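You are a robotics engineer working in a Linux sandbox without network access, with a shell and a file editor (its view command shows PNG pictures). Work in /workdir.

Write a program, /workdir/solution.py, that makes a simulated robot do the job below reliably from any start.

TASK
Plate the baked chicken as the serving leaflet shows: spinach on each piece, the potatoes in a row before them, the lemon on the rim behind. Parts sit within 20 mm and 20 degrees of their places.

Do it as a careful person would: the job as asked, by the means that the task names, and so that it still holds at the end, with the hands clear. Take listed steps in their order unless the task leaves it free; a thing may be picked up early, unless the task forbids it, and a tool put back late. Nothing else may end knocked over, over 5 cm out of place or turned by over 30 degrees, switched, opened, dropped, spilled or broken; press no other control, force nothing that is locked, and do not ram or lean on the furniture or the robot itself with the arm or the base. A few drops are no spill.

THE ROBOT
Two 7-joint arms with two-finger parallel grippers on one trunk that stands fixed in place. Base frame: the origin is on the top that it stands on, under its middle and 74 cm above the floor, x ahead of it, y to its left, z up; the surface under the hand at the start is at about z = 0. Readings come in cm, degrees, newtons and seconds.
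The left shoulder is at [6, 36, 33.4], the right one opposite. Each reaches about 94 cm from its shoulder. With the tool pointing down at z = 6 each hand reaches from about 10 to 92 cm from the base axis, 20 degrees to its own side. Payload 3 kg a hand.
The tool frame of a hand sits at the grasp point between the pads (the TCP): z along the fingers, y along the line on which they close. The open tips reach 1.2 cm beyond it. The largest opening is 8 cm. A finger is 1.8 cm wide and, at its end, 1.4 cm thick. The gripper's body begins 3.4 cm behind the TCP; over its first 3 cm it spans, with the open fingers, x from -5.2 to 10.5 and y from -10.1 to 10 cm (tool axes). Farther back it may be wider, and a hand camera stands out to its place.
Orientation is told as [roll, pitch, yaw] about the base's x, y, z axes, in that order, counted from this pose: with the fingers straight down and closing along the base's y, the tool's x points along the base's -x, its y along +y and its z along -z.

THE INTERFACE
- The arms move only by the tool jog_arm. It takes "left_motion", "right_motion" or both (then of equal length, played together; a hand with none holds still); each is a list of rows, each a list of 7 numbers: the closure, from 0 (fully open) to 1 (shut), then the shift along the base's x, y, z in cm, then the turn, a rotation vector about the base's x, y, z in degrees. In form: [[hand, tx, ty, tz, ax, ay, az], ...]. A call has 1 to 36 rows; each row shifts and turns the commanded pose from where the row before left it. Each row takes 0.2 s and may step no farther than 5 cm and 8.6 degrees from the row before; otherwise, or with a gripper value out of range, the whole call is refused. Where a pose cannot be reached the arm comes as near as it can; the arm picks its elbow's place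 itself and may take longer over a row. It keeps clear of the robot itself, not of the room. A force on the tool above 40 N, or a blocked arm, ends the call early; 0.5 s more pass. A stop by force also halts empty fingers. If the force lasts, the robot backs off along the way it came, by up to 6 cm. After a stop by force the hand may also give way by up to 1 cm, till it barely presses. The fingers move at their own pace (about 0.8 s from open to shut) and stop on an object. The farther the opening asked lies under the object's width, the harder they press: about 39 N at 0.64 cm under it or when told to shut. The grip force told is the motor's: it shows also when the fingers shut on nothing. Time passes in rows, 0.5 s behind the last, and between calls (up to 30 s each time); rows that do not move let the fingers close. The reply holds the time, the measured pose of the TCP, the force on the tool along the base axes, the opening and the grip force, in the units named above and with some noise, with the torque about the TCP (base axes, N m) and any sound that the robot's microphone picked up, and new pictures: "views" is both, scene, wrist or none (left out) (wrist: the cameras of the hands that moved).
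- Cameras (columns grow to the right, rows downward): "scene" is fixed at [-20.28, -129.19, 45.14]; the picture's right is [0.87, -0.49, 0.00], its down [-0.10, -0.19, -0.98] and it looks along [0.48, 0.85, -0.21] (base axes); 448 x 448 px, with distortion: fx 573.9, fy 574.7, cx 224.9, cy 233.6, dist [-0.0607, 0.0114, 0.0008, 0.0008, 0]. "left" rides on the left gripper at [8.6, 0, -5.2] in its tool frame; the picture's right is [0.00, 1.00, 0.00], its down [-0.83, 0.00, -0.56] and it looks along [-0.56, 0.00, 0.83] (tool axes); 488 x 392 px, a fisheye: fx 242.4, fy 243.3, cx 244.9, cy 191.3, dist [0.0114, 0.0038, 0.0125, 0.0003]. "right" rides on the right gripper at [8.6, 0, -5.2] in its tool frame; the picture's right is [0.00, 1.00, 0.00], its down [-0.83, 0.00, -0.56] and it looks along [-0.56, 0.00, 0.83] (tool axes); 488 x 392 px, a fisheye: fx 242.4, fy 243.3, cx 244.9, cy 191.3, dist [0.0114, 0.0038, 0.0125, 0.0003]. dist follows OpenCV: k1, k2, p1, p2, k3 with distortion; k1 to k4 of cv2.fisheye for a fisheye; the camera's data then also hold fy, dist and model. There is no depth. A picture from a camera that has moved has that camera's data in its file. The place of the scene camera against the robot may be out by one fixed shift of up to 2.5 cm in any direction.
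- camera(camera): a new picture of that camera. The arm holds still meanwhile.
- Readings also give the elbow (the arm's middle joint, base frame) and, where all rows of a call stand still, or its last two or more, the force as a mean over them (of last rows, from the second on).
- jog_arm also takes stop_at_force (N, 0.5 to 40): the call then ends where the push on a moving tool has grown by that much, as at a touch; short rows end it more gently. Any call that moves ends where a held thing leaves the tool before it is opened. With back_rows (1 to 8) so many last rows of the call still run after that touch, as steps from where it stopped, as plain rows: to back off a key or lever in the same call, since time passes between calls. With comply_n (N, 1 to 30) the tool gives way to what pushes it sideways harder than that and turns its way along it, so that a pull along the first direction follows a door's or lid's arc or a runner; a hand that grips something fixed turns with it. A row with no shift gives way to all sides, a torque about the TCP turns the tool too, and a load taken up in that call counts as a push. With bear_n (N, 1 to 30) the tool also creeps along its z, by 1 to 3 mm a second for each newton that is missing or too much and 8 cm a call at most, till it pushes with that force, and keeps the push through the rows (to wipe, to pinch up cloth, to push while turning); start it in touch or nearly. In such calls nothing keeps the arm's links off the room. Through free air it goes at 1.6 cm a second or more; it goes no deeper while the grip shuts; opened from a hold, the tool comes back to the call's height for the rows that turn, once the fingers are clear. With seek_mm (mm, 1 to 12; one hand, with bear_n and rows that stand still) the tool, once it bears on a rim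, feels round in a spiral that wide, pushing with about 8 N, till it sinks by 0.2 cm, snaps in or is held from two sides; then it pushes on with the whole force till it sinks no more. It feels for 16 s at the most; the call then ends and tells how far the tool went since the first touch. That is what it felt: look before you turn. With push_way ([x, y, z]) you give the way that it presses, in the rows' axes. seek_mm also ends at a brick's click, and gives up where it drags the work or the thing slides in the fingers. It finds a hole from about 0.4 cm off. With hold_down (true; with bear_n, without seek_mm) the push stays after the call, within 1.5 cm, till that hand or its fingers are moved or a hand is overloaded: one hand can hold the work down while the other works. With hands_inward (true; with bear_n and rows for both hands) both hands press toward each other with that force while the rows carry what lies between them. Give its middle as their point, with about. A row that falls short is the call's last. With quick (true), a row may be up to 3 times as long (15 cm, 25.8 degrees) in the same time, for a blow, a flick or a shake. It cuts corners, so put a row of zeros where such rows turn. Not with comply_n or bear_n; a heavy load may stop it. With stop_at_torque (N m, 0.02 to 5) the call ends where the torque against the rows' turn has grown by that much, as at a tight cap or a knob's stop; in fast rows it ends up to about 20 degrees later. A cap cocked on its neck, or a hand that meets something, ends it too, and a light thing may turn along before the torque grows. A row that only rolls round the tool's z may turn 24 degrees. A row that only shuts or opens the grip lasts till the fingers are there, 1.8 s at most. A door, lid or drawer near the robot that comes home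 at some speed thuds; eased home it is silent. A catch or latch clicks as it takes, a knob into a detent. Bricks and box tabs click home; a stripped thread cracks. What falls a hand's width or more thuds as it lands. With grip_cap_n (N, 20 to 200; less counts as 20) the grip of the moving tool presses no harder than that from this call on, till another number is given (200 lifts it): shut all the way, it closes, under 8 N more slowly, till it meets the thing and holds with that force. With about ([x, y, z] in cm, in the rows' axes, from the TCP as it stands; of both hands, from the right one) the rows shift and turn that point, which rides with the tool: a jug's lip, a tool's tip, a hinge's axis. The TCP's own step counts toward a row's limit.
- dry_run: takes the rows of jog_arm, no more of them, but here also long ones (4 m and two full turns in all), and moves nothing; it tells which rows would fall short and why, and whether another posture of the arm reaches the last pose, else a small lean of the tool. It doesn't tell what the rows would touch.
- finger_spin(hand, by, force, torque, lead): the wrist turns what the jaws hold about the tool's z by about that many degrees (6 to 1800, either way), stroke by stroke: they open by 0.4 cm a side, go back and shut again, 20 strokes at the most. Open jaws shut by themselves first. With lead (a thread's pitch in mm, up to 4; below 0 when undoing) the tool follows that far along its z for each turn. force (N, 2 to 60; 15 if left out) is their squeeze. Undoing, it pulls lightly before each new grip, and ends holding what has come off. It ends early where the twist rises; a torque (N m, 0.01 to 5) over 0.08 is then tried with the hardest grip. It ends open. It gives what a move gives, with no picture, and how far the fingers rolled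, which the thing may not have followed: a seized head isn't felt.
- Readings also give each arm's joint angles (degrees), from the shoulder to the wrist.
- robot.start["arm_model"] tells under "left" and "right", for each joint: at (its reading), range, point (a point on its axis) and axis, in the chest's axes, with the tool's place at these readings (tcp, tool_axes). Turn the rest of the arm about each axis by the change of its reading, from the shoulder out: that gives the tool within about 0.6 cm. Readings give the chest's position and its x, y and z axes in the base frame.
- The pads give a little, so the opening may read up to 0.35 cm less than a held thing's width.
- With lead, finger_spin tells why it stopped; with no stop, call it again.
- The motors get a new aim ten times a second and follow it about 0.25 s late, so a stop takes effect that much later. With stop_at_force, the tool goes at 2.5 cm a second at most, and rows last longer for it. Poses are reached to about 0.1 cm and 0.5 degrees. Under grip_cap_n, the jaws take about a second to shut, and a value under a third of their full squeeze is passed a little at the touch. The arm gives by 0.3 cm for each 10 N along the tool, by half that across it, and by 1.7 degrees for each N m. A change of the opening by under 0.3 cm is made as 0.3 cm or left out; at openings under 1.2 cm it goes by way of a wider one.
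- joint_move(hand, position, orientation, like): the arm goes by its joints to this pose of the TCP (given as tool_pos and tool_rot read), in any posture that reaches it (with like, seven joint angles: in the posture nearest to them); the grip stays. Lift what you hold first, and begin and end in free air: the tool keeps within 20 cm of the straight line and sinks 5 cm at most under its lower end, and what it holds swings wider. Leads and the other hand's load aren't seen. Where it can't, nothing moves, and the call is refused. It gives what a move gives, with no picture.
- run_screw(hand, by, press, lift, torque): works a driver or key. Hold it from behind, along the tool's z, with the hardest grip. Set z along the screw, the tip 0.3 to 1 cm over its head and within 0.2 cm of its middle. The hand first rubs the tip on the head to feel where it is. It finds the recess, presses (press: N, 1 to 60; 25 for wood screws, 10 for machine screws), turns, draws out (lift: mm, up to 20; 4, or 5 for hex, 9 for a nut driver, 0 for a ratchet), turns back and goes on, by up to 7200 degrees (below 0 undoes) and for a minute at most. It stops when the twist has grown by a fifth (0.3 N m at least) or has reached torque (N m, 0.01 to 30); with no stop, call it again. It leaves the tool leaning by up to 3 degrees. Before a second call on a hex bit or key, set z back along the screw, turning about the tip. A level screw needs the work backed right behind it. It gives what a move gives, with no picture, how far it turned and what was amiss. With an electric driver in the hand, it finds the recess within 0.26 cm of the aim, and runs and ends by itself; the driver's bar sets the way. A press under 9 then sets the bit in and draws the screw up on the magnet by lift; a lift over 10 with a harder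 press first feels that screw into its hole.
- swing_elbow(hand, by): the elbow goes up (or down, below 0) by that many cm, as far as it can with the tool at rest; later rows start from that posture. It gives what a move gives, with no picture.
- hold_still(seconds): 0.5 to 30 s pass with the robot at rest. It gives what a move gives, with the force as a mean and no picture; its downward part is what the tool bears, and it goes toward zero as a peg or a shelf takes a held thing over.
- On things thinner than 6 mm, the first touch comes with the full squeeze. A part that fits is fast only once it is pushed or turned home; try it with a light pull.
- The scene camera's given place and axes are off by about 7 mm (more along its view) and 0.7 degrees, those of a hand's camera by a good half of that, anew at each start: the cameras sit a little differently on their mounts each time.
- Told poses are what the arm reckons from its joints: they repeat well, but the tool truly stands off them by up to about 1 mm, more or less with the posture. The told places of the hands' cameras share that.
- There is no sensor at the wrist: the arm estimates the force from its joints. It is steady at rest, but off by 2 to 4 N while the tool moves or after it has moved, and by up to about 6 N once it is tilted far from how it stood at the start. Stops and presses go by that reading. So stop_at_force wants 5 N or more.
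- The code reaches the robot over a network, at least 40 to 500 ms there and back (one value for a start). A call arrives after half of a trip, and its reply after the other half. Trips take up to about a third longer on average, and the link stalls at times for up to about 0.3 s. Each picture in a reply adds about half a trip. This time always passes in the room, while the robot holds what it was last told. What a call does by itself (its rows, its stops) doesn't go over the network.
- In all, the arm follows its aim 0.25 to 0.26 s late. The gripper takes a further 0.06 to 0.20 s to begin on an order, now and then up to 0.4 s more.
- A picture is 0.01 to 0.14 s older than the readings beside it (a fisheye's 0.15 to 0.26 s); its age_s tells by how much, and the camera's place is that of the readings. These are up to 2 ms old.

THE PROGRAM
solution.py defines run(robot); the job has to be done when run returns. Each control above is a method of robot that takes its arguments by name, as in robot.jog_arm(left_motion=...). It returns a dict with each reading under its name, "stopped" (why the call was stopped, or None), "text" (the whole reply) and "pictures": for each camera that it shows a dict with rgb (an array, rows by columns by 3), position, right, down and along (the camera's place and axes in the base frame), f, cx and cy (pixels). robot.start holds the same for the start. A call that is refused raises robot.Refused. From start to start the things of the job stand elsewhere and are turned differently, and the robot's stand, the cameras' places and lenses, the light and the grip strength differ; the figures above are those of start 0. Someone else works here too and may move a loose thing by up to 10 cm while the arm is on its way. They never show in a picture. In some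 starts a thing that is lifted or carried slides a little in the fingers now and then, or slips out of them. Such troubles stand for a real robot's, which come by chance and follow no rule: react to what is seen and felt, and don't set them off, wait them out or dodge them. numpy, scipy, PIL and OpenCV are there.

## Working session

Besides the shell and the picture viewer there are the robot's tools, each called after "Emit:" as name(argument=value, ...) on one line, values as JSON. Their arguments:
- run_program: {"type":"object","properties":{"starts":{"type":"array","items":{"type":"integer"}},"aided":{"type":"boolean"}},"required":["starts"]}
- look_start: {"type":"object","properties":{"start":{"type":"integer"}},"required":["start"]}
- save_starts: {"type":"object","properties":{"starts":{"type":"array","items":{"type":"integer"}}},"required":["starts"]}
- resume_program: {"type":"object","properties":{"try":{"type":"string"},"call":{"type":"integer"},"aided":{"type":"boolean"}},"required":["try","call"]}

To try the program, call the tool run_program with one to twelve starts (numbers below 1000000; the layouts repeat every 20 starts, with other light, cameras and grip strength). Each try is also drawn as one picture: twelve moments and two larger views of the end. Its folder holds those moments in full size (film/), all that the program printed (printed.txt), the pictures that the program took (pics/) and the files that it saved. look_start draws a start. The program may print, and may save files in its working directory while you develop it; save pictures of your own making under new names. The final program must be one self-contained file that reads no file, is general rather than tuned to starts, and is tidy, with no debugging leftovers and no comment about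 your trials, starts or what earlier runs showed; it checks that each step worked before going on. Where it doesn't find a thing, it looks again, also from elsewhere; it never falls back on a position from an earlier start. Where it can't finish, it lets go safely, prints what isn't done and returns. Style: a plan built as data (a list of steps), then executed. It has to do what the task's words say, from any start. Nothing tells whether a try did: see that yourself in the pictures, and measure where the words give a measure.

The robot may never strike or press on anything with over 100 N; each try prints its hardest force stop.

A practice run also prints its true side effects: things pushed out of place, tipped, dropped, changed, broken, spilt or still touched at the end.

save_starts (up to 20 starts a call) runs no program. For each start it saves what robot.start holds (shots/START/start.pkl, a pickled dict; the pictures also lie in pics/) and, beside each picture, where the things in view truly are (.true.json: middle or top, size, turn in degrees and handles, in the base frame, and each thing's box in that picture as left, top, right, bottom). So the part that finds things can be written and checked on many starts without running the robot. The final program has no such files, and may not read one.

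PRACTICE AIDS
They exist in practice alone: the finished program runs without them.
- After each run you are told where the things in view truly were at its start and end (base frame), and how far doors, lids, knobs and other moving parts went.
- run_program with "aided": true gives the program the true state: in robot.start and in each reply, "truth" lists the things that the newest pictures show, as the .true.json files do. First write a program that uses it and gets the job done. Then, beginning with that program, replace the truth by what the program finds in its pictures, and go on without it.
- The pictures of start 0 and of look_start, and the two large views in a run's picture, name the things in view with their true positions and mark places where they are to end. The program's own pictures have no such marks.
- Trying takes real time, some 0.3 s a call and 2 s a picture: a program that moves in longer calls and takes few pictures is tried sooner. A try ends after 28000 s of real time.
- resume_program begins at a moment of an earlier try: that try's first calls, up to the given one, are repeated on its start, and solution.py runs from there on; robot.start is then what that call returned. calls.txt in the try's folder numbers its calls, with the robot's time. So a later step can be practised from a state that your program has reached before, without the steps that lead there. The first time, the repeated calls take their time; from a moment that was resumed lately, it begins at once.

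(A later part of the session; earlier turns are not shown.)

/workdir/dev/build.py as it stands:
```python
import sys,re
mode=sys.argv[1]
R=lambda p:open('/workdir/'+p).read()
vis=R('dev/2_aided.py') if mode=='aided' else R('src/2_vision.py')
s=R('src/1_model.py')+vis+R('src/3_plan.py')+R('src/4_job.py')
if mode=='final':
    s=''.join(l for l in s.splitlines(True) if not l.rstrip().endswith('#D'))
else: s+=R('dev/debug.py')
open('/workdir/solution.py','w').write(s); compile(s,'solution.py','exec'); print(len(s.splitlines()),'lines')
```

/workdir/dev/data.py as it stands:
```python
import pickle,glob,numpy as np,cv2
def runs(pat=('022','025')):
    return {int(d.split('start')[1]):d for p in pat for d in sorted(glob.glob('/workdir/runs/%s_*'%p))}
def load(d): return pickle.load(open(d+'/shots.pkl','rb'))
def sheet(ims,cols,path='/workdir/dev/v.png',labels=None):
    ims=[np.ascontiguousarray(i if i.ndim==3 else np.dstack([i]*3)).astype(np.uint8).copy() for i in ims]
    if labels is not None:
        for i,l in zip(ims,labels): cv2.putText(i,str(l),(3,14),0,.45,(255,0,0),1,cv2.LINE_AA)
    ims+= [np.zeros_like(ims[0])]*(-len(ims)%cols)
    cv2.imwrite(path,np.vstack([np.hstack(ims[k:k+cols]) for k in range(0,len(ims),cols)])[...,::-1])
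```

Emit:
run_program(starts=[102,103,104,105,106,107,108,109,110,111,112,113])

```text
start 102: the program ran to its end; ended at 725 s after 376 calls; force stops 1, the hardest at 40 N; side effects: none; picture: runs/056_start102/film.png
truly, at the start (base frame, cm): flowered serving plate middle [30.5, 1.8, 1.1], turned -89.0 degrees; baked chicken piece middle [27.3, 35.7, 1.7], turned -7.0 degrees; creamed spinach clump middle [36.6, 39.3, 1.3], turned -50.0 degrees; baked chicken piece middle [27.3, 27.3, 1.7], turned 7.0 degrees; creamed spinach clump middle [40.0, 24.3, 1.3], turned 106.0 degrees; roast potato middle [24.3, -21.7, 1.7], turned -84.0 degrees; roast potato middle [26.3, -30.1, 1.7], turned -144.0 degrees; roast potato middle [31.0, -20.6, 1.7], turned 169.0 degrees; lemon wedge middle [40.7, -20.1, 1.3], turned 112.0 degrees; small foil-lined pan middle [32.3, 31.5, 1.8], turned -90.0 degrees; serving leaflet middle [57.3, 3.0, 13.3], turned -90.0 degrees; steel tray middle [31.7, -24.4, 0.6], turned -84.0 degrees
truly, at the end (base frame, cm): flowered serving plate middle [30.5, 1.8, 1.1], turned -89.0 degrees; baked chicken piece middle [33.3, -1.5, 2.0], turned 6.0 degrees; creamed spinach clump middle [33.1, -1.5, 4.1], turned -47.0 degrees; baked chicken piece middle [33.1, 5.3, 2.0], turned 1.0 degrees; creamed spinach clump middle [33.0, 5.5, 4.2], turned 118.0 degrees; roast potato middle [26.7, -2.1, 1.9], turned 92.0 degrees; roast potato middle [26.6, 5.4, 1.9], turned 98.0 degrees; roast potato middle [25.5, 1.7, 1.9], turned 179.0 degrees; lemon wedge middle [39.6, -13.2, 0.8], turned 168.0 degrees
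Not done: lemon

start 103: the program ran to its end; ended at 434 s after 256 calls; force stops 0; side effects: none; picture: runs/056_start103/film.png
truly, at the start (base frame, cm): flowered serving plate middle [28.0, -6.6, 1.1], turned -85.0 degrees; baked chicken piece middle [25.6, 26.6, 1.7], turned 24.0 degrees; creamed spinach clump middle [36.8, 25.3, 1.3], turned -113.0 degrees; baked chicken piece middle [27.3, 17.3, 1.7], turned 7.0 degrees; creamed spinach clump middle [41.3, 15.1, 1.3], turned -102.0 degrees; roast potato middle [23.5, -34.6, 1.7], turned -72.0 degrees; roast potato middle [28.1, -40.5, 1.7], turned -32.0 degrees; roast potato middle [28.6, -33.4, 1.7], turned 99.0 degrees; lemon wedge middle [38.2, -29.5, 1.3], turned -54.0 degrees; steel tray middle [31.3, -35.7, 0.6], turned -72.0 degrees; serving leaflet middle [57.9, -7.6, 13.3], turned -91.0 degrees; small foil-lined pan middle [32.3, 21.5, 1.8], turned -90.0 degrees
truly, at the end (base frame, cm): flowered serving plate middle [28.0, -6.6, 1.1], turned -85.0 degrees; baked chicken piece middle [30.9, -9.8, 2.0], turned 5.0 degrees; creamed spinach clump middle [30.5, -9.9, 4.1], turned -108.0 degrees; baked chicken piece middle [30.3, -2.9, 2.0], turned 5.0 degrees; creamed spinach clump middle [29.9, -3.1, 4.1], turned -97.0 degrees; roast potato middle [23.1, -6.9, 1.9], turned 7.0 degrees; roast potato middle [24.3, -3.2, 1.9], turned 5.0 degrees; roast potato middle [24.8, -10.4, 1.9], turned 98.0 degrees; lemon wedge middle [38.3, -5.6, 2.9], turned -85.0 degrees
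The dish is plated.

start 104: the program ran to its end; ended at 660 s after 368 calls; force stops 0; side effects: none; picture: runs/056_start104/film.png
truly, at the start (base frame, cm): flowered serving plate middle [31.5, -2.3, 1.1], turned -91.0 degrees; baked chicken piece middle [27.0, 30.5, 1.7], turned -7.0 degrees; creamed spinach clump middle [42.1, 30.8, 1.3], turned -41.0 degrees; baked chicken piece middle [27.0, 22.1, 1.7], turned 7.0 degrees; creamed spinach clump middle [42.1, 19.8, 1.3], turned 7.0 degrees; roast potato middle [22.7, -28.6, 1.7], turned -79.0 degrees; roast potato middle [28.3, -34.9, 1.7], turned -28.0 degrees; roast potato middle [30.1, -27.2, 1.7], turned 12.0 degrees; lemon wedge middle [37.3, -23.1, 1.3], turned 9.0 degrees; serving leaflet middle [57.8, -3.0, 13.3], turned -90.0 degrees; small foil-lined pan middle [32.0, 26.3, 1.8], turned -90.0 degrees; steel tray middle [31.2, -30.0, 0.6], turned -68.0 degrees
truly, at the end (base frame, cm): flowered serving plate middle [31.5, -2.3, 1.1], turned -91.0 degrees; baked chicken piece middle [34.1, -5.8, 2.0], turned 3.0 degrees; creamed spinach clump middle [33.7, -5.8, 4.1], turned -42.0 degrees; baked chicken piece middle [34.2, 1.0, 2.0], turned -4.0 degrees; creamed spinach clump middle [34.1, 0.9, 4.1], turned 14.0 degrees; roast potato middle [26.5, -1.9, 1.9], turned 91.0 degrees; roast potato middle [27.8, 1.3, 1.9], turned 169.0 degrees; roast potato middle [27.6, -6.2, 1.9], turned -4.0 degrees; lemon wedge middle [37.3, -23.1, 1.3], turned 9.0 degrees; steel tray middle [31.2, -30.0, 0.6], turned -68.0 degrees; serving leaflet middle [57.8, -3.0, 13.3], turned -90.0 degrees; small foil-lined pan middle [32.0, 26.3, 1.8], turned -90.0 degrees
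Not done: lemon

start 105: the program ran to its end; ended at 435 s after 258 calls; force stops 0; side effects: none; picture: runs/056_start105/film.png
truly, at the start (base frame, cm): flowered serving plate middle [28.2, -2.4, 1.1], turned -92.0 degrees; baked chicken piece middle [27.3, 30.7, 1.7], turned -7.0 degrees; creamed spinach clump middle [35.4, 33.9, 1.3], turned 0.0 degrees; baked chicken piece middle [29.1, 22.1, 1.7], turned -143.0 degrees; creamed spinach clump middle [40.8, 22.8, 1.3], turned -106.0 degrees; roast potato middle [24.7, -26.4, 1.7], turned -86.0 degrees; roast potato middle [27.7, -33.2, 1.7], turned -46.0 degrees; roast potato middle [31.8, -26.4, 1.7], turned -6.0 degrees; lemon wedge middle [41.0, -33.7, 1.3], turned 94.0 degrees; serving leaflet middle [58.2, -2.2, 13.3], turned -90.0 degrees; small foil-lined pan middle [32.3, 26.5, 1.8], turned -90.0 degrees; steel tray middle [32.0, -29.4, 0.6], turned -86.0 degrees
truly, at the end (base frame, cm): flowered serving plate middle [28.2, -2.4, 1.1], turned -92.0 degrees; baked chicken piece middle [30.7, -5.9, 2.0], turned 2.0 degrees; creamed spinach clump middle [30.6, -5.7, 4.1], turned 1.0 degrees; baked chicken piece middle [30.9, 0.9, 2.0], turned -6.0 degrees; creamed spinach clump middle [30.7, 0.8, 4.1], turned -108.0 degrees; roast potato middle [24.3, 1.5, 1.9], turned 92.0 degrees; roast potato middle [24.3, -5.9, 1.9], turned 89.0 degrees; roast potato middle [23.2, -2.2, 1.9], turned 81.0 degrees; lemon wedge middle [38.5, -2.7, 2.9], turned -92.0 degrees
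The dish is plated.

start 106: the program ran to its end; ended at 671 s after 373 calls; force stops 2, the hardest at 55 N; side effects: none; picture: runs/056_start106/film.png
truly, at the start (base frame, cm): flowered serving plate middle [30.4, -1.9, 1.1], turned -94.0 degrees; baked chicken piece middle [27.3, 30.7, 1.7], turned -7.0 degrees; creamed spinach clump middle [38.4, 27.7, 1.3], turned -139.0 degrees; baked chicken piece middle [27.3, 22.3, 1.7], turned 7.0 degrees; creamed spinach clump middle [38.3, 19.7, 1.3], turned -41.0 degrees; roast potato middle [26.5, -23.2, 1.7], turned -177.0 degrees; roast potato middle [28.1, -31.3, 1.7], turned -48.0 degrees; roast potato middle [33.3, -22.8, 1.7], turned 118.0 degrees; lemon wedge middle [40.9, -31.5, 1.3], turned 39.0 degrees; serving leaflet middle [58.3, -3.4, 13.3], turned -90.0 degrees; small foil-lined pan middle [32.3, 26.5, 1.8], turned -90.0 degrees; steel tray middle [32.5, -27.7, 0.6], turned -88.0 degrees
truly, at the end (base frame, cm): flowered serving plate middle [30.4, -1.9, 1.1], turned -94.0 degrees; baked chicken piece middle [33.0, -5.4, 2.0], turned 1.0 degrees; creamed spinach clump middle [32.7, -5.6, 4.1], turned -142.0 degrees; baked chicken piece middle [33.4, 1.4, 2.0], turned -2.0 degrees; creamed spinach clump middle [33.1, 1.4, 4.2], turned -42.0 degrees; roast potato middle [26.5, -5.3, 1.9], turned -98.0 degrees; roast potato middle [26.7, 2.0, 1.9], turned 90.0 degrees; roast potato middle [25.3, -1.5, 1.9], turned 80.0 degrees; lemon wedge middle [40.7, -2.4, 2.9], turned -93.0 degrees
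The dish is plated.

start 107: the program ran to its end; ended at 437 s after 256 calls; force stops 1, the hardest at 40 N; side effects: none; picture: runs/056_start107/film.png
truly, at the start (base frame, cm): flowered serving plate middle [32.8, -7.3, 1.1], turned -81.0 degrees; baked chicken piece middle [32.4, 24.8, 1.7], turned -7.0 degrees; creamed spinach clump middle [47.3, 26.9, 1.3], turned 30.0 degrees; baked chicken piece middle [32.3, 17.3, 1.7], turned 7.0 degrees; creamed spinach clump middle [44.8, 14.5, 1.3], turned 145.0 degrees; roast potato middle [29.3, -31.6, 1.7], turned -90.0 degrees; roast potato middle [31.9, -38.6, 1.7], turned -50.0 degrees; roast potato middle [36.3, -32.1, 1.7], turned -10.0 degrees; lemon wedge middle [45.0, -36.2, 1.3], turned -54.0 degrees; serving leaflet middle [63.2, -5.4, 13.3], turned -89.0 degrees; steel tray middle [36.3, -35.1, 0.6], turned -90.0 degrees; small foil-lined pan middle [37.3, 21.5, 1.8], turned -90.0 degrees
truly, at the end (base frame, cm): flowered serving plate middle [32.8, -7.3, 1.1], turned -81.0 degrees; baked chicken piece middle [36.2, -10.2, 2.0], turned 12.0 degrees; creamed spinach clump middle [35.9, -10.3, 4.2], turned 38.0 degrees; baked chicken piece middle [35.0, -3.6, 2.0], turned 9.0 degrees; creamed spinach clump middle [35.0, -3.5, 4.2], turned 155.0 degrees; roast potato middle [28.6, -4.5, 1.9], turned 99.0 degrees; roast potato middle [29.9, -11.4, 1.9], turned -84.0 degrees; roast potato middle [27.9, -8.1, 1.9], turned 14.0 degrees; lemon wedge middle [42.9, -5.5, 2.9], turned -81.0 degrees
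The dish is plated.

start 108: the program ran to its end; ended at 469 s after 255 calls; force stops 0; side effects: none; picture: runs/056_start108/film.png
truly, at the start (base frame, cm): flowered serving plate middle [34.2, -0.6, 1.1], turned -91.0 degrees; baked chicken piece middle [32.3, 30.7, 1.7], turned -7.0 degrees; creamed spinach clump middle [43.5, 30.5, 1.3], turned -90.0 degrees; baked chicken piece middle [32.3, 22.3, 1.7], turned 7.0 degrees; creamed spinach clump middle [47.9, 19.6, 1.3], turned 112.0 degrees; roast potato middle [30.5, -24.2, 1.7], turned -90.0 degrees; roast potato middle [31.2, -31.4, 1.7], turned 133.0 degrees; roast potato middle [36.3, -26.0, 1.7], turned 12.0 degrees; lemon wedge middle [41.3, -30.2, 1.3], turned 98.0 degrees; serving leaflet middle [63.1, -0.3, 13.3], turned -89.0 degrees; steel tray middle [37.5, -27.7, 0.6], turned -90.0 degrees; small foil-lined pan middle [37.3, 26.5, 1.8], turned -90.0 degrees
truly, at the end (base frame, cm): flowered serving plate middle [34.2, -0.6, 1.1], turned -91.0 degrees; baked chicken piece middle [36.8, -4.0, 2.0], turned 0.0 degrees; creamed spinach clump middle [36.6, -4.1, 4.2], turned -92.0 degrees; baked chicken piece middle [36.8, 2.8, 2.0], turned -3.0 degrees; creamed spinach clump middle [36.4, 2.8, 4.1], turned 113.0 degrees; roast potato middle [30.1, -4.5, 1.9], turned -91.0 degrees; roast potato middle [30.6, 3.1, 1.9], turned -92.0 degrees; roast potato middle [29.1, -0.5, 1.9], turned 78.0 degrees; lemon wedge middle [44.5, -0.9, 2.9], turned -91.0 degrees
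The dish is plated.

start 109: the program ran to its end; ended at 448 s after 275 calls; force stops 0; side effects: none; picture: runs/056_start109/film.png
truly, at the start (base frame, cm): flowered serving plate middle [30.8, -8.5, 1.1], turned -88.0 degrees; baked chicken piece middle [27.3, 25.7, 1.7], turned -7.0 degrees; creamed spinach clump middle [35.8, 28.2, 1.3], turned 146.0 degrees; baked chicken piece middle [27.3, 17.3, 1.7], turned 7.0 degrees; creamed spinach clump middle [37.9, 16.2, 1.3], turned 97.0 degrees; roast potato middle [24.7, -29.2, 1.7], turned -91.0 degrees; roast potato middle [27.1, -36.2, 1.7], turned -51.0 degrees; roast potato middle [30.4, -27.9, 1.7], turned -31.0 degrees; lemon wedge middle [40.3, -27.8, 1.3], turned -80.0 degrees; serving leaflet middle [57.8, -6.9, 13.3], turned -90.0 degrees; steel tray middle [31.6, -32.8, 0.6], turned -91.0 degrees
truly, at the end (base frame, cm): flowered serving plate middle [22.6, -5.8, 1.1], turned -88.0 degrees; baked chicken piece middle [25.2, -9.1, 2.0], turned 6.0 degrees; creamed spinach clump middle [25.0, -9.1, 4.1], turned 146.0 degrees; baked chicken piece middle [25.2, -2.3, 2.0], turned -2.0 degrees; creamed spinach clump middle [24.7, -2.0, 4.1], turned 99.0 degrees; roast potato middle [18.8, -2.0, 1.9], turned 95.0 degrees; roast potato middle [17.8, -5.8, 1.9], turned 0.0 degrees; roast potato middle [19.1, -9.4, 1.9], turned -89.0 degrees; lemon wedge middle [33.0, -5.5, 2.9], turned -89.0 degrees
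The dish is plated.

start 110: the program ran to its end; ended at 496 s after 276 calls; force stops 0; side effects: none; picture: runs/056_start110/film.png
truly, at the start (base frame, cm): flowered serving plate middle [28.6, 4.0, 1.1], turned -88.0 degrees; baked chicken piece middle [26.8, 33.9, 1.7], turned 179.0 degrees; creamed spinach clump middle [39.2, 31.7, 1.3], turned -102.0 degrees; baked chicken piece middle [27.3, 27.3, 1.7], turned 7.0 degrees; creamed spinach clump middle [36.2, 26.5, 1.3], turned 87.0 degrees; roast potato middle [24.8, -21.8, 1.7], turned -87.0 degrees; roast potato middle [26.1, -27.0, 1.7], turned -170.0 degrees; roast potato middle [31.8, -21.9, 1.7], turned -7.0 degrees; lemon wedge middle [40.7, -23.0, 1.3], turned -124.0 degrees; serving leaflet middle [57.3, 3.0, 13.3], turned -90.0 degrees; small foil-lined pan middle [32.3, 31.5, 1.8], turned -90.0 degrees; steel tray middle [32.0, -24.9, 0.6], turned -87.0 degrees
truly, at the end (base frame, cm): flowered serving plate middle [28.6, 4.0, 1.1], turned -88.0 degrees; baked chicken piece middle [31.6, 0.6, 2.0], turned 5.0 degrees; creamed spinach clump middle [31.1, 7.1, 4.2], turned -101.0 degrees; baked chicken piece middle [31.2, 7.4, 2.0], turned 0.0 degrees; creamed spinach clump middle [31.5, 0.3, 4.2], turned 87.0 degrees; roast potato middle [25.2, 7.5, 1.9], turned 3.0 degrees; roast potato middle [24.9, 0.3, 1.9], turned -2.0 degrees; roast potato middle [23.7, 3.8, 1.9], turned -8.0 degrees; lemon wedge middle [38.9, 4.5, 2.9], turned -87.0 degrees
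The dish is plated.

start 111: the program ran to its end; ended at 385 s after 238 calls; force stops 0; side effects: none; picture: runs/056_start111/film.png
truly, at the start (base frame, cm): flowered serving plate middle [35.7, -8.6, 1.1], turned -90.0 degrees; baked chicken piece middle [32.3, 25.7, 1.7], turned -7.0 degrees; creamed spinach clump middle [43.0, 27.4, 1.3], turned 37.0 degrees; baked chicken piece middle [32.3, 17.3, 1.7], turned 7.0 degrees; creamed spinach clump middle [41.0, 13.7, 1.3], turned -110.0 degrees; roast potato middle [28.0, -29.0, 1.7], turned 103.0 degrees; roast potato middle [31.9, -36.5, 1.7], turned -50.0 degrees; roast potato middle [36.3, -28.5, 1.7], turned -104.0 degrees; lemon wedge middle [43.2, -31.3, 1.3], turned 164.0 degrees; serving leaflet middle [63.1, -8.4, 13.3], turned -91.0 degrees; steel tray middle [36.3, -33.0, 0.6], turned -90.0 degrees; small foil-lined pan middle [37.3, 21.5, 1.8], turned -90.0 degrees
truly, at the end (base frame, cm): flowered serving plate middle [35.7, -8.6, 1.1], turned -90.0 degrees; baked chicken piece middle [38.8, -12.1, 2.1], turned 1.0 degrees; creamed spinach clump middle [38.6, -11.8, 4.2], turned 38.0 degrees; baked chicken piece middle [38.6, -5.2, 2.0], turned 0.0 degrees; creamed spinach clump middle [38.2, -5.1, 4.2], turned -111.0 degrees; roast potato middle [32.3, -4.9, 1.9], turned -84.0 degrees; roast potato middle [32.3, -12.1, 1.9], turned -87.0 degrees; roast potato middle [30.4, -8.6, 1.9], turned -102.0 degrees; lemon wedge middle [45.9, -8.5, 2.9], turned -89.0 degrees
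The dish is plated.

start 112: the program ran to its end; ended at 521 s after 303 calls; force stops 1, the hardest at 41 N; side effects: none; picture: runs/056_start112/film.png
truly, at the start (base frame, cm): flowered serving plate middle [34.4, 6.3, 1.1], turned -90.0 degrees; baked chicken piece middle [32.3, 40.7, 1.7], turned -7.0 degrees; creamed spinach clump middle [43.7, 29.2, 1.3], turned 27.0 degrees; baked chicken piece middle [32.3, 32.3, 1.7], turned 7.0 degrees; creamed spinach clump middle [45.9, 48.6, 0.9], turned 69.0 degrees; roast potato middle [30.7, -14.1, 1.7], turned -95.0 degrees; roast potato middle [32.6, -21.3, 1.7], turned -55.0 degrees; roast potato middle [39.0, -13.5, 1.7], turned 167.0 degrees; lemon wedge middle [44.7, -24.0, 1.3], turned 127.0 degrees; small foil-lined pan middle [37.3, 36.5, 1.8], turned -90.0 degrees; serving leaflet middle [63.2, 5.5, 13.3], turned -90.0 degrees; steel tray middle [37.4, -18.1, 0.6], turned -95.0 degrees
truly, at the end (base frame, cm): flowered serving plate middle [34.4, 6.3, 1.1], turned -90.0 degrees; baked chicken piece middle [37.0, 9.7, 2.0], turned 1.0 degrees; creamed spinach clump middle [36.9, 3.3, 4.1], turned 27.0 degrees; baked chicken piece middle [36.9, 2.9, 2.0], turned 2.0 degrees; creamed spinach clump middle [36.7, 9.6, 4.2], turned 70.0 degrees; roast potato middle [30.5, 2.5, 1.9], turned -89.0 degrees; roast potato middle [30.6, 10.0, 1.9], turned -85.0 degrees; roast potato middle [29.1, 6.2, 1.9], turned -178.0 degrees; lemon wedge middle [44.6, 6.2, 2.9], turned -90.0 degrees
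The dish is plated.

start 113: the program ran to its end; ended at 433 s after 273 calls; force stops 0; side effects: none; picture: runs/056_start113/film.png
truly, at the start (base frame, cm): flowered serving plate middle [34.8, 7.0, 1.1], turned -84.0 degrees; baked chicken piece middle [32.3, 40.7, 1.7], turned -7.0 degrees; creamed spinach clump middle [48.2, 39.6, 1.3], turned -126.0 degrees; baked chicken piece middle [32.3, 32.3, 1.7], turned 7.0 degrees; creamed spinach clump middle [43.9, 30.1, 1.3], turned 56.0 degrees; roast potato middle [30.3, -14.5, 1.7], turned -90.0 degrees; roast potato middle [32.8, -21.5, 1.7], turned -50.0 degrees; roast potato middle [37.3, -15.0, 1.7], turned -10.0 degrees; lemon wedge middle [45.5, -13.6, 1.3], turned 63.0 degrees; serving leaflet middle [63.1, 6.7, 13.3], turned -90.0 degrees; steel tray middle [37.3, -18.0, 0.6], turned -90.0 degrees; small foil-lined pan middle [37.3, 36.5, 1.8], turned -90.0 degrees
truly, at the end (base frame, cm): flowered serving plate middle [34.8, 7.0, 1.1], turned -84.0 degrees; baked chicken piece middle [37.1, 10.6, 2.0], turned 4.0 degrees; creamed spinach clump middle [37.1, 10.4, 4.2], turned -120.0 degrees; baked chicken piece middle [37.8, 3.9, 2.0], turned 8.0 degrees; creamed spinach clump middle [37.6, 4.2, 4.2], turned 61.0 degrees; roast potato middle [31.3, 2.8, 1.9], turned -90.0 degrees; roast potato middle [30.5, 10.3, 1.9], turned -79.0 degrees; roast potato middle [29.8, 6.6, 1.9], turned 1.0 degrees; lemon wedge middle [45.0, 7.9, 2.9], turned -85.0 degrees
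The dish is plated.
```

```bash
cd /workdir && ls runs/056_start102 runs/056_start104 && ls runs/056_start102/pics | wc -l && cat dev/lg.sh dev/cont.py dev/why.py dev/debug.py && tail -n 130 runs/056_start102/calls.txt | cut -c1-170
```

```text
runs/056_start102:
calls.txt
film
film.png
pics
printed.txt
solution.py

runs/056_start104:
calls.txt
film
film.png
pics
printed.txt
solution.py
176
cut -c1-175 runs/$1/log.txt | grep -v "^     " | grep -v "calibrate\|^seen\|^fmax\|^cal \|^under \[" | sed 's/ t=[0-9.]*//; s/stop stopped in row [0-9]* ([a-z]* hand): /STOP /; s/  */ /g' | awk '/^ \[/{sub(/ [a-z_]* [lr]\] \[.*/,"]"); printf "%s",$0; next}/^(pinch|put|lost|gone|press|back|noplan|jump)/{printf " | %s",$0; next}{print ""; printf "%s",$0}'; echo
import sys; sys.path.insert(0,'/workdir/dev')
from stage import make
make(sys.argv[1],int(sys.argv[2]),'''
def run(robot):
    job=restored(robot); job.begin=job.survey=lambda:None; GUARD(job)
    job.work(); job.finish(); print([s.name for s in job.undone()]); FINISH(job)
''')
exec(open('/workdir/dev/h.py').read())
def scene_at(run,i):
    s=pickle.load(open('/workdir/runs/%s/shots.pkl'%run,'rb'))[i]
    sc=Scene(); sc.dishes={d:Spot(*s['dishes'][d.name]) for d in (PLATE,PAN,TRAY)}; sc.leaflet=Spot(*s['leaflet']); K={k.name:k for k in KINDS}
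    for k,xy,yaw in sorted(s['foods'],key=lambda q:q[0]): sc.foods.append(sc.resting(K[k],xy,yaw))
    return sc

import pickle as _pk, time as _tm, sys as _sys, traceback as _tb
_SHOTS=[]; _LOG=[]
def LOG(*a): _LOG.append(' '.join(str(x) for x in a))
def KEEP(job,hand,reply):
    f=_sys._getframe(2); tag=f.f_code.co_name
    while tag in('picture_over','look','<listcomp>'): f=f.f_back; tag=f.f_code.co_name
    c=job.cameras[hand]; sc=job.scene
    _SHOTS.append(dict(tag=tag,hand=hand,pic=reply['pictures'][hand],truth=reply.get('truth'),pose=job.hands.pose(hand),opening=job.hands.opening(hand),cam=(c.mount,c.gains),log=len(_LOG),
        load=job.in_hand and job.in_hand.load(),dishes={d.name:(s.xy,s.yaw) for d,s in sc.dishes.items()},leaflet=sc.leaflet and (sc.leaflet.xy,sc.leaflet.yaw),foods=[(f.kind.name,f.xy,f.yaw) for f in sc.foods]))
    _LOG.append('  [%d %s %s t=%s] %s'%(len(_SHOTS)-1,tag,hand[0],job.hands.readings.get('time'),[round(q) for q in job.hands.readings[hand+'_joint angles']]))
def SEEN(job): LOG('    ',' '.join('%s %.1f,%.1f/%d'%(f.kind.name[0],*f.xy,wrapped(f.yaw,f.kind.repeat)) for f in job.scene.foods),[d.name for d in job.scene.missing()] or '')
def GUARD(job):
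    w=job.work
    def work():
        try: (globals().get('STAGE') or (lambda j,w:w()))(job,w)
        except (CannotGoOn,job.robot.Refused): raise
        except Exception: print(_tb.format_exc()[-900:])
    job.work=work
def FINISH(job):
    _pk.dump(_SHOTS,open('shots.pkl','wb')); open('log.txt','w').write('\n'.join(_LOG)+'\n')
    o=[]
    for st in PLAN:
        f=job.scene.plate and job.scene.served(st,3,181)
        if f: o.append('%s%.1f/%d'%(st.kind.name[0],length(job.scene.plate.local(f.xy)-st.place),wrapped(f.yaw-job.scene.plate.yaw-st.turn,f.kind.repeat)))
    print(' '.join(o),'| pics',len(_SHOTS),'cpu %.0f'%_tm.process_time(),{k:sum(l.startswith(k) for l in _LOG) for k in ('stop','jump','lost','gone','no','miss','dry','back','untwist','cal') if any(l.startswith(k) for l in _LOG)})
247 477.4 s jog_arm
248 478.7 s jog_arm
249 480.6 s jog_arm
250 481.9 s jog_arm
251 482.4 s camera
252 485.2 s jog_arm
253 486.5 s jog_arm
254 487.0 s camera
255 490.1 s jog_arm
256 491.4 s jog_arm
257 491.7 s camera
258 494.8 s jog_arm
259 496.1 s jog_arm
260 496.5 s camera
261 501.9 s jog_arm
262 504.8 s jog_arm
263 506.1 s jog_arm
264 506.4 s camera
265 510.4 s jog_arm
266 513.7 s jog_arm
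267 515.0 s jog_arm
268 515.4 s camera
269 518.1 s jog_arm
270 519.4 s jog_arm
271 519.8 s camera
272 522.8 s jog_arm
273 524.1 s jog_arm
274 524.5 s camera
275 527.4 s jog_arm
276 528.7 s jog_arm
277 529.1 s camera
278 534.6 s jog_arm
279 537.4 s jog_arm
280 538.8 s jog_arm
281 539.1 s camera
282 543.1 s jog_arm
283 546.4 s jog_arm
284 547.7 s jog_arm
285 548.1 s camera
286 551.1 s jog_arm
287 552.4 s jog_arm
288 552.8 s camera
289 555.7 s jog_arm
290 557.0 s jog_arm
291 557.4 s camera
292 562.8 s jog_arm
293 565.0 s joint_move
294 568.2 s jog_arm
295 569.5 s jog_arm
296 569.9 s camera
297 574.0 s jog_arm
298 577.3 s jog_arm
299 578.6 s jog_arm
300 579.0 s camera
301 582.1 s jog_arm
302 583.4 s jog_arm
303 583.8 s camera
304 587.0 s jog_arm
305 588.3 s jog_arm
306 588.7 s camera
307 592.5 s jog_arm
308 593.7 s jog_arm
309 594.1 s camera
310 597.3 s jog_arm
311 598.6 s jog_arm
312 599.0 s camera
313 601.9 s jog_arm
314 603.2 s jog_arm
315 603.5 s camera
316 606.8 s jog_arm
317 608.0 s jog_arm
318 608.4 s camera
319 612.2 s jog_arm
320 613.5 s jog_arm
321 613.9 s camera
322 617.1 s jog_arm
323 618.4 s jog_arm
324 618.8 s camera
325 621.8 s jog_arm
326 623.0 s jog_arm
327 623.4 s camera
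328 626.3 s jog_arm
329 627.6 s jog_arm
330 627.9 s camera
331 633.5 s jog_arm
332 636.5 s jog_arm
333 637.8 s jog_arm
334 638.1 s camera
335 642.2 s jog_arm
336 645.7 s jog_arm
337 647.0 s jog_arm
338 647.3 s camera
339 650.2 s jog_arm
340 651.6 s jog_arm
341 651.9 s camera
342 654.9 s jog_arm
343 656.2 s jog_arm
344 656.6 s camera
345 662.0 s jog_arm
346 665.0 s jog_arm
347 666.2 s jog_arm
348 666.7 s camera
349 670.9 s jog_arm
350 674.0 s jog_arm
351 675.2 s jog_arm
352 675.6 s camera
353 678.7 s jog_arm
354 680.0 s jog_arm
355 680.3 s camera
356 683.2 s jog_arm
357 684.4 s jog_arm
358 684.9 s camera
359 690.5 s jog_arm
360 693.4 s jog_arm
361 694.7 s jog_arm
362 695.1 s camera
363 699.1 s jog_arm
364 702.3 s jog_arm
365 703.6 s jog_arm
366 704.0 s camera
367 707.0 s jog_arm
368 708.2 s jog_arm
369 708.6 s camera
370 711.9 s jog_arm
371 713.2 s jog_arm
372 713.5 s camera
373 717.4 s jog_arm
374 718.7 s jog_arm
375 719.0 s camera
376 724.5 s jog_arm
```

View /workdir/runs/056_start102/film.png

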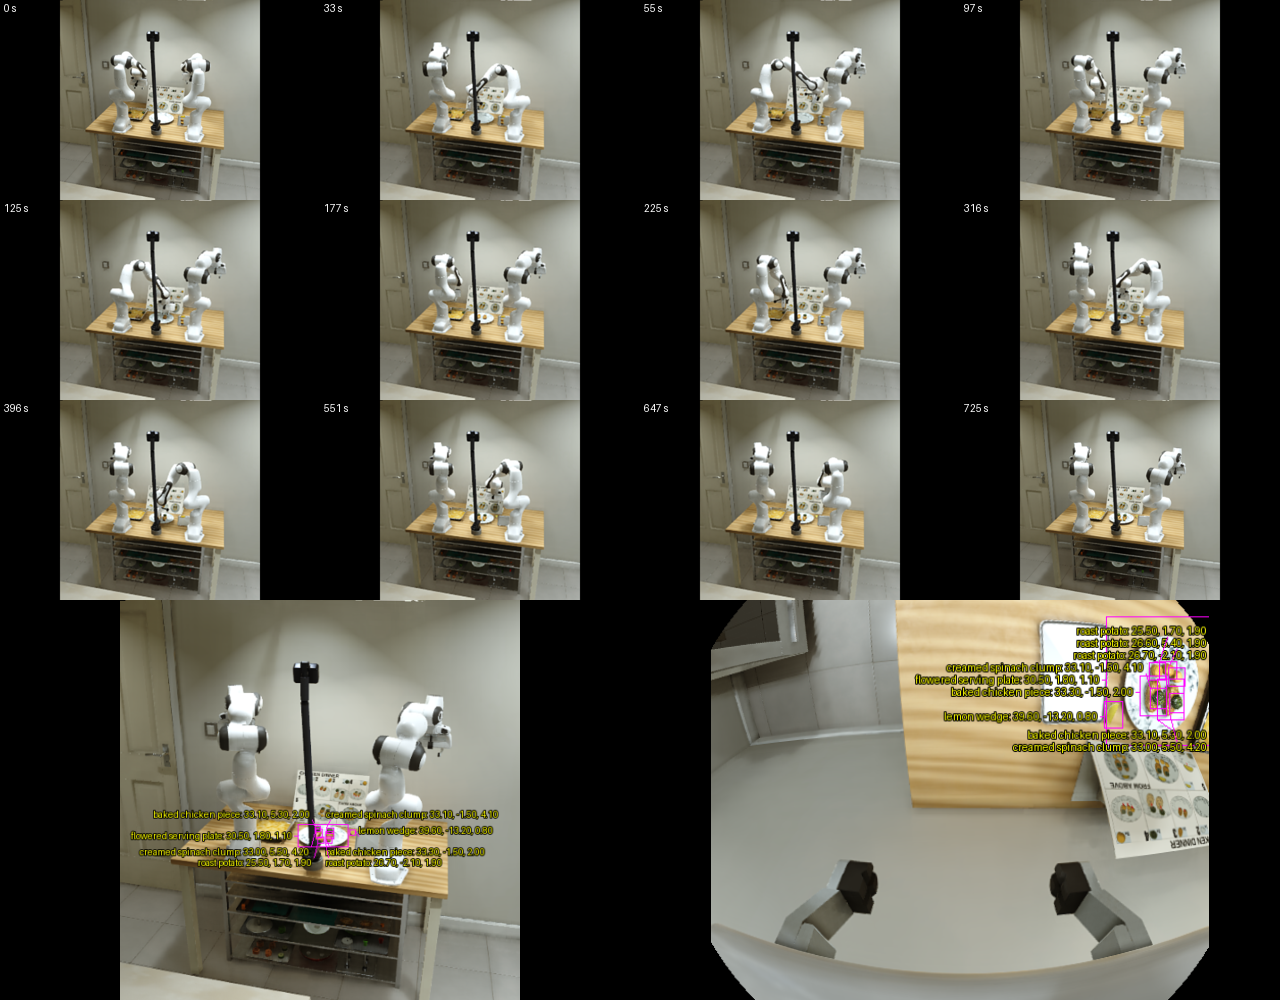

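View /workdir/runs/056_start104/film.png

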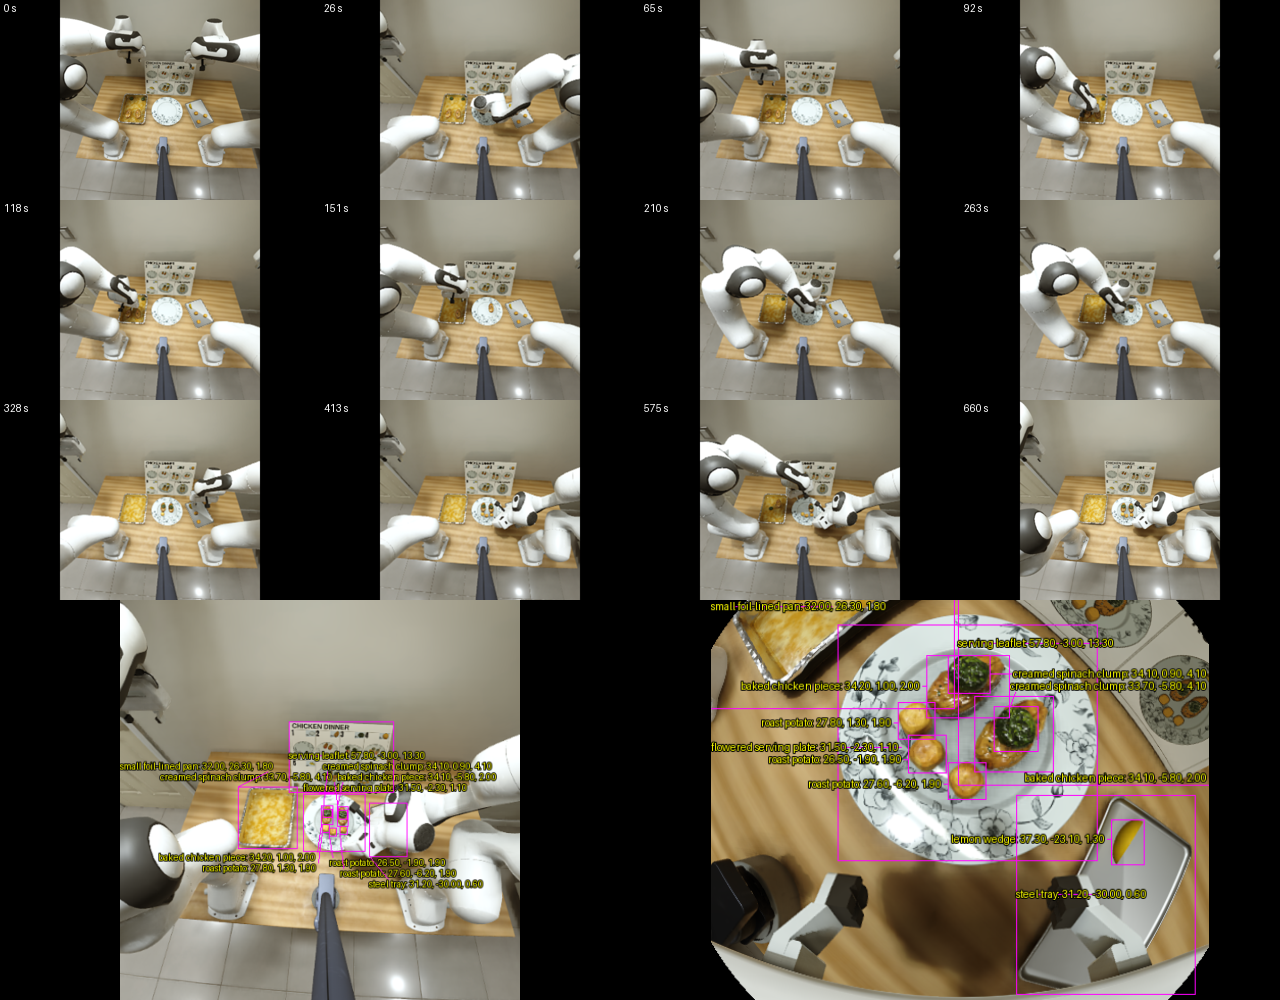

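```bash
cd /workdir && python3 dev/build.py dev && ls runs/056_start102/pics | tail -110 | grep png | tr '\n' ' '; echo; sed -n 195,250p runs/056_start102/calls.txt | tr '\n' ';'; echo; sed -n 215,300p runs/056_start104/calls.txt | tr '\n' ';'; cat dev/h.py dev/stage.py
```

```text
1564 lines
177_right.png 181_right.png 192_right.png 201_right.png 204_right.png 208_right.png 218_right.png 227_right.png 230_right.png 235_right.png 244_right.png 252_right.png 255_right.png 260_right.png 272_right.png 275_right.png 279_right.png 294_right.png 297_right.png 300_right.png 304_right.png 308_left.png 312_right.png 315_right.png 319_right.png 322_right.png 326_left.png 330_right.png 334_right.png 337_right.png 342_left.png 346_right.png 350_right.png 353_right.png 356_right.png 359_right.png 362_right.png 365_right.png 369_right.png 372_right.png 375_right.png 378_right.png 382_left.png 387_right.png 390_right.png 393_right.png 397_left.png 401_right.png 404_right.png 408_right.png 412_left.png 416_right.png 419_right.png 422_right.png 425_right.png 
195 379.3 s jog_arm;196 379.6 s camera;197 381.3 s jog_arm;198 384.2 s jog_arm;199 386.4 s jog_arm;200 388.7 s jog_arm;201 390.4 s jog_arm;202 392.9 s jog_arm;203 396.0 s jog_arm;204 396.4 s camera;205 398.5 s jog_arm;206 400.8 s jog_arm;207 402.5 s jog_arm;208 404.6 s jog_arm;209 406.1 s jog_arm;210 409.7 s jog_arm;211 411.0 s jog_arm;212 411.4 s camera;213 414.9 s jog_arm;214 416.3 s jog_arm;215 416.6 s camera;216 418.1 s dry_run;217 421.6 s jog_arm;218 422.9 s jog_arm;219 423.3 s camera;220 424.8 s jog_arm;221 427.8 s jog_arm;222 430.1 s jog_arm;223 432.4 s jog_arm;224 434.6 s jog_arm;225 436.5 s jog_arm;226 438.6 s jog_arm;227 440.1 s jog_arm;228 443.6 s jog_arm;229 444.8 s jog_arm;230 445.2 s camera;231 447.7 s jog_arm;232 449.1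 s jog_arm;233 449.5 s camera;234 451.1 s dry_run;235 454.6 s jog_arm;236 455.8 s jog_arm;237 456.2 s camera;238 457.7 s jog_arm;239 460.6 s jog_arm;240 463.2 s jog_arm;241 464.6 s jog_arm;242 466.4 s jog_arm;243 468.0 s jog_arm;244 470.6 s jog_arm;245 473.7 s jog_arm;246 475.3 s jog_arm;247 477.4 s jog_arm;248 478.7 s jog_arm;249 480.6 s jog_arm;250 481.9 s jog_arm;
215 343.3 s jog_arm;216 345.6 s jog_arm;217 348.2 s jog_arm;218 348.4 s camera;219 350.2 s jog_arm;220 352.2 s jog_arm;221 353.7 s jog_arm;222 355.5 s jog_arm;223 356.8 s jog_arm;224 358.3 s jog_arm;225 359.3 s jog_arm;226 359.5 s camera;227 362.8 s jog_arm;228 363.8 s jog_arm;229 364.0 s camera;230 365.7 s dry_run;231 368.7 s jog_arm;232 369.8 s jog_arm;233 369.9 s camera;234 371.2 s jog_arm;235 373.8 s jog_arm;236 375.9 s jog_arm;237 377.5 s jog_arm;238 379.0 s jog_arm;239 381.7 s jog_arm;240 389.9 s jog_arm;241 391.2 s jog_arm;242 391.3 s camera;243 393.5 s jog_arm;244 395.6 s jog_arm;245 397.0 s jog_arm;246 399.1 s jog_arm;247 400.4 s jog_arm;248 401.7 s jog_arm;249 403.2 s jog_arm;250 407.1 s jog_arm;251 408.2 s jog_arm;252 408.3 s camera;253 413.3 s jog_arm;254 419.1 s dry_run;255 423.2 s jog_arm;256 424.3 s jog_arm;257 424.4 s camera;258 425.9 s jog_arm;259 428.5 s jog_arm;260 430.6 s jog_arm;261 431.9 s jog_arm;262 433.3 s jog_arm;263 434.8 s jog_arm;264 438.3 s jog_arm;265 438.4 s camera;266 439.8 s jog_arm;267 441.9 s jog_arm;268 443.3 s jog_arm;269 445.2 s jog_arm;270 446.5 s jog_arm;271 447.9 s jog_arm;272 449.0 s jog_arm;273 449.2 s camera;274 453.3 s jog_arm;275 465.0 s jog_arm;276 466.1 s jog_arm;277 466.2 s camera;278 477.7 s jog_arm;279 478.8 s jog_arm;280 478.9 s camera;281 491.0 s dry_run;282 492.7 s jog_arm;283 493.8 s jog_arm;284 493.9 s camera;285 495.3 s jog_arm;286 497.9 s jog_arm;287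 500.0 s jog_arm;288 501.7 s jog_arm;289 503.1 s jog_arm;290 504.6 s jog_arm;291 506.1 s jog_arm;292 506.2 s camera;293 508.4 s jog_arm;294 510.6 s jog_arm;295 512.1 s jog_arm;296 513.9 s jog_arm;297 515.2 s jog_arm;298 516.9 s jog_arm;299 517.9 s jog_arm;300 518.1 s camera;import sys,time; sys.path.insert(0,'/workdir/dev')
from data import *
for f in ('1_model','2_vision','3_plan'): exec(compile(open('/workdir/src/%s.py'%f).read(),f,'exec'))
np.set_printoptions(precision=2,suppress=True,linewidth=170)
def T(s,n): return [t for t in s['truth'] if n in t['name'] and t['centre'][2]>-5]
def spot(t,add=90): return Spot(np.array(t['centre'][:2],float),t['yaw']+add)
def fingers(s):
    f=np.vstack([FINGER,[[x,y,-3.4] for x in (-1.2,1.2) for y in (0,3.2)]])+[0,s['opening']/2,0]
    return [placed(f*[1,k,1],s['pose']) for k in (1,-1)]
def pic(s,cam=Camera()): return Picture(s['pic'],cam,fingers(s))
CAMS=pickle.load(open('/workdir/dev/cams.pkl','rb'))
def cpic(n,s): return pic(s,Camera(*map(tuple,CAMS[n,s['hand']])))
def show(im): return np.uint8(np.clip(np.nan_to_num(im)*255,0,255))
def truescene(s,S):
    sc=Scene()
    for nm in ('plate','pan','tray','leaflet'):
        t=[t for q in [s]+S for t in T(q,nm)][0]
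        if nm=='plate': sc.dishes[PLATE]=spot(t)
        elif nm=='leaflet': sp=spot(t); sc.leaflet=Spot(sp.world([-9.65,0]),sp.yaw)
        else: sc.dishes[PAN if nm=='pan' else TRAY]=spot(t)
    sc.foods=[sc.resting(CHICKEN,t['centre'][:2],t['yaw']) for t in T(s,'chicken')]
    return sc
# helpers for resumed experiments: rebuild a Job from a logged shot
def restore_src(run,i):
    import pickle,numpy as np
    S=pickle.load(open('/workdir/runs/%s/shots.pkl'%run,'rb')); s=S[i]
    cams={h:[q for q in S[:i+1] if q['hand']==h][-1]['cam'] for h in ('left','right')}
    cams={h:tuple(tuple(map(float,v)) for v in c) for h,c in cams.items()}
    fm=[float(l.split()[1]) for l in open('/workdir/runs/%s/log.txt'%run) if l.startswith('fmax')]
    f=lambda v:(list(map(float,v[0])),float(v[1]))
    return '''
def restored(robot):
    job=Job(robot); sc=job.scene
    job.cameras={h:Camera(*c) for h,c in %r.items()}
    job.hands.strength=dict(zip(('left','right'),%r))
    D=%r
    sc.dishes={d:Spot(np.array(D[d.name][0]),D[d.name][1]) for d in (PLATE,PAN,TRAY)}
    L=%r; sc.leaflet=Spot(np.array(L[0]),L[1])
    K={k.name:k for k in KINDS}
    for k,xy,yaw in %r: sc.foods.append(sc.resting(K[k],xy,yaw))
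    job.active=%r; job.hands.asked[job.active]=%r
    job.laid={st for st in PLAN if sc.served(st,*PLACED)}
    return job
'''%(cams,fm,{k:f(v) for k,v in s['dishes'].items()},f(s['leaflet']),[(k,list(map(float,xy)),float(y)) for k,xy,y in sorted(s['foods'],key=lambda q:q[0])],s['hand'],float(s['opening']))
def call_of(run,i):
    return [int(l.split()[0]) for l in open('/workdir/runs/%s/calls.txt'%run) if l.split()[-1]=='camera'][i]
def make(run,i,code):
    import subprocess; subprocess.run(['python3','/workdir/dev/build.py','dev'],capture_output=True)
    open('/workdir/solution.py','a').write(restore_src(run,i)+code); print('resume',run,call_of(run,i))
```

Emit:
run_program(starts=[102,104,106])

```text
start 102: the program ran to its end; ended at 581 s after 309 calls; force stops 2, the hardest at 44 N; side effects: none; picture: runs/057_start102/film.png
truly, at the start (base frame, cm): flowered serving plate middle [30.5, 1.8, 1.1], turned -89.0 degrees; baked chicken piece middle [27.3, 35.7, 1.7], turned -7.0 degrees; creamed spinach clump middle [36.6, 39.3, 1.3], turned -50.0 degrees; baked chicken piece middle [27.3, 27.3, 1.7], turned 7.0 degrees; creamed spinach clump middle [40.0, 24.3, 1.3], turned 106.0 degrees; roast potato middle [24.3, -21.7, 1.7], turned -84.0 degrees; roast potato middle [26.3, -30.1, 1.7], turned -144.0 degrees; roast potato middle [31.0, -20.6, 1.7], turned 169.0 degrees; lemon wedge middle [40.7, -20.1, 1.3], turned 112.0 degrees; small foil-lined pan middle [32.3, 31.5, 1.8], turned -90.0 degrees; serving leaflet middle [57.3, 3.0, 13.3], turned -90.0 degrees; steel tray middle [31.7, -24.4, 0.6], turned -84.0 degrees
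truly, at the end (base frame, cm): flowered serving plate middle [30.5, 1.8, 1.1], turned -89.0 degrees; baked chicken piece middle [33.2, 5.3, 2.0], turned 0.0 degrees; creamed spinach clump middle [33.1, -1.4, 4.1], turned -44.0 degrees; baked chicken piece middle [33.1, -1.5, 2.0], turned 3.0 degrees; creamed spinach clump middle [33.2, 5.6, 4.2], turned 108.0 degrees; roast potato middle [26.8, -1.7, 1.9], turned 95.0 degrees; roast potato middle [26.9, 5.3, 1.9], turned 92.0 degrees; roast potato middle [25.6, 1.6, 1.9], turned -180.0 degrees; lemon wedge middle [40.7, 1.8, 2.9], turned -89.0 degrees
The dish is plated.
c0.3/3 c0.6/0 s0.3/0 s0.9/0 p0.5/0 p0.5/5 p0.4/10 l0.6/0 | pics 60 cpu 34 {'stop': 4, 'lost': 1, 'gone': 1, 'cal': 2}

start 104: the program ran to its end; ended at 620 s after 349 calls; force stops 0; side effects: none; picture: runs/057_start104/film.png
truly, at the start (base frame, cm): flowered serving plate middle [31.5, -2.3, 1.1], turned -91.0 degrees; baked chicken piece middle [27.0, 30.5, 1.7], turned -7.0 degrees; creamed spinach clump middle [42.1, 30.8, 1.3], turned -41.0 degrees; baked chicken piece middle [27.0, 22.1, 1.7], turned 7.0 degrees; creamed spinach clump middle [42.1, 19.8, 1.3], turned 7.0 degrees; roast potato middle [22.7, -28.6, 1.7], turned -79.0 degrees; roast potato middle [28.3, -34.9, 1.7], turned -28.0 degrees; roast potato middle [30.1, -27.2, 1.7], turned 12.0 degrees; lemon wedge middle [37.3, -23.1, 1.3], turned 9.0 degrees; serving leaflet middle [57.8, -3.0, 13.3], turned -90.0 degrees; small foil-lined pan middle [32.0, 26.3, 1.8], turned -90.0 degrees; steel tray middle [31.2, -30.0, 0.6], turned -68.0 degrees
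truly, at the end (base frame, cm): flowered serving plate middle [31.5, -2.3, 1.1], turned -91.0 degrees; baked chicken piece middle [34.1, -5.7, 2.0], turned 3.0 degrees; creamed spinach clump middle [33.7, -5.9, 4.1], turned -42.0 degrees; baked chicken piece middle [34.2, 1.1, 2.0], turned 4.0 degrees; creamed spinach clump middle [34.3, 1.0, 4.2], turned 10.0 degrees; roast potato middle [26.5, -2.1, 1.9], turned 69.0 degrees; roast potato middle [28.2, 1.1, 1.9], turned -179.0 degrees; roast potato middle [27.6, -6.1, 1.9], turned -5.0 degrees; lemon wedge middle [37.3, -23.1, 1.3], turned 9.0 degrees; steel tray middle [31.2, -30.0, 0.6], turned -68.0 degrees; serving leaflet middle [57.8, -3.0, 13.3], turned -90.0 degrees; small foil-lined pan middle [32.0, 26.3, 1.8], turned -90.0 degrees
Not done: lemon
c0.5/4 c0.5/6 s0.6/0 s0.4/1 p0.9/1 p0.2/0 p0.4/-15 | pics 63 cpu 105 {'stop': 1, 'gone': 1, 'no': 82, 'miss': 1, 'dry': 17, 'cal': 2}

start 106: the program ran to its end; ended at 543 s after 301 calls; force stops 0; side effects: none; picture: runs/057_start106/film.png
truly, at the start (base frame, cm): flowered serving plate middle [30.4, -1.9, 1.1], turned -94.0 degrees; baked chicken piece middle [27.3, 30.7, 1.7], turned -7.0 degrees; creamed spinach clump middle [38.4, 27.7, 1.3], turned -139.0 degrees; baked chicken piece middle [27.3, 22.3, 1.7], turned 7.0 degrees; creamed spinach clump middle [38.3, 19.7, 1.3], turned -41.0 degrees; roast potato middle [26.5, -23.2, 1.7], turned -177.0 degrees; roast potato middle [28.1, -31.3, 1.7], turned -48.0 degrees; roast potato middle [33.3, -22.8, 1.7], turned 118.0 degrees; lemon wedge middle [40.9, -31.5, 1.3], turned 39.0 degrees; serving leaflet middle [58.3, -3.4, 13.3], turned -90.0 degrees; small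 foil-lined pan middle [32.3, 26.5, 1.8], turned -90.0 degrees; steel tray middle [32.5, -27.7, 0.6], turned -88.0 degrees
truly, at the end (base frame, cm): flowered serving plate middle [30.4, -1.9, 1.1], turned -94.0 degrees; baked chicken piece middle [32.7, -5.5, 2.0], turned -1.0 degrees; creamed spinach clump middle [32.4, -5.4, 4.1], turned -144.0 degrees; baked chicken piece middle [33.4, 1.3, 2.0], turned -2.0 degrees; creamed spinach clump middle [33.5, 1.3, 4.2], turned -44.0 degrees; roast potato middle [26.6, -5.3, 1.9], turned -88.0 degrees; roast potato middle [26.7, 2.2, 1.9], turned 93.0 degrees; roast potato middle [25.2, -1.4, 1.9], turned 89.0 degrees; lemon wedge middle [40.6, -2.7, 2.9], turned -94.0 degrees
The dish is plated.
c0.5/3 c0.5/3 s0.4/0 s0.5/0 p0.1/5 p0.6/5 p0.1/5 l0.6/0 | pics 58 cpu 32 {'stop': 4, 'lost': 1, 'untwist': 1, 'cal': 2}
```

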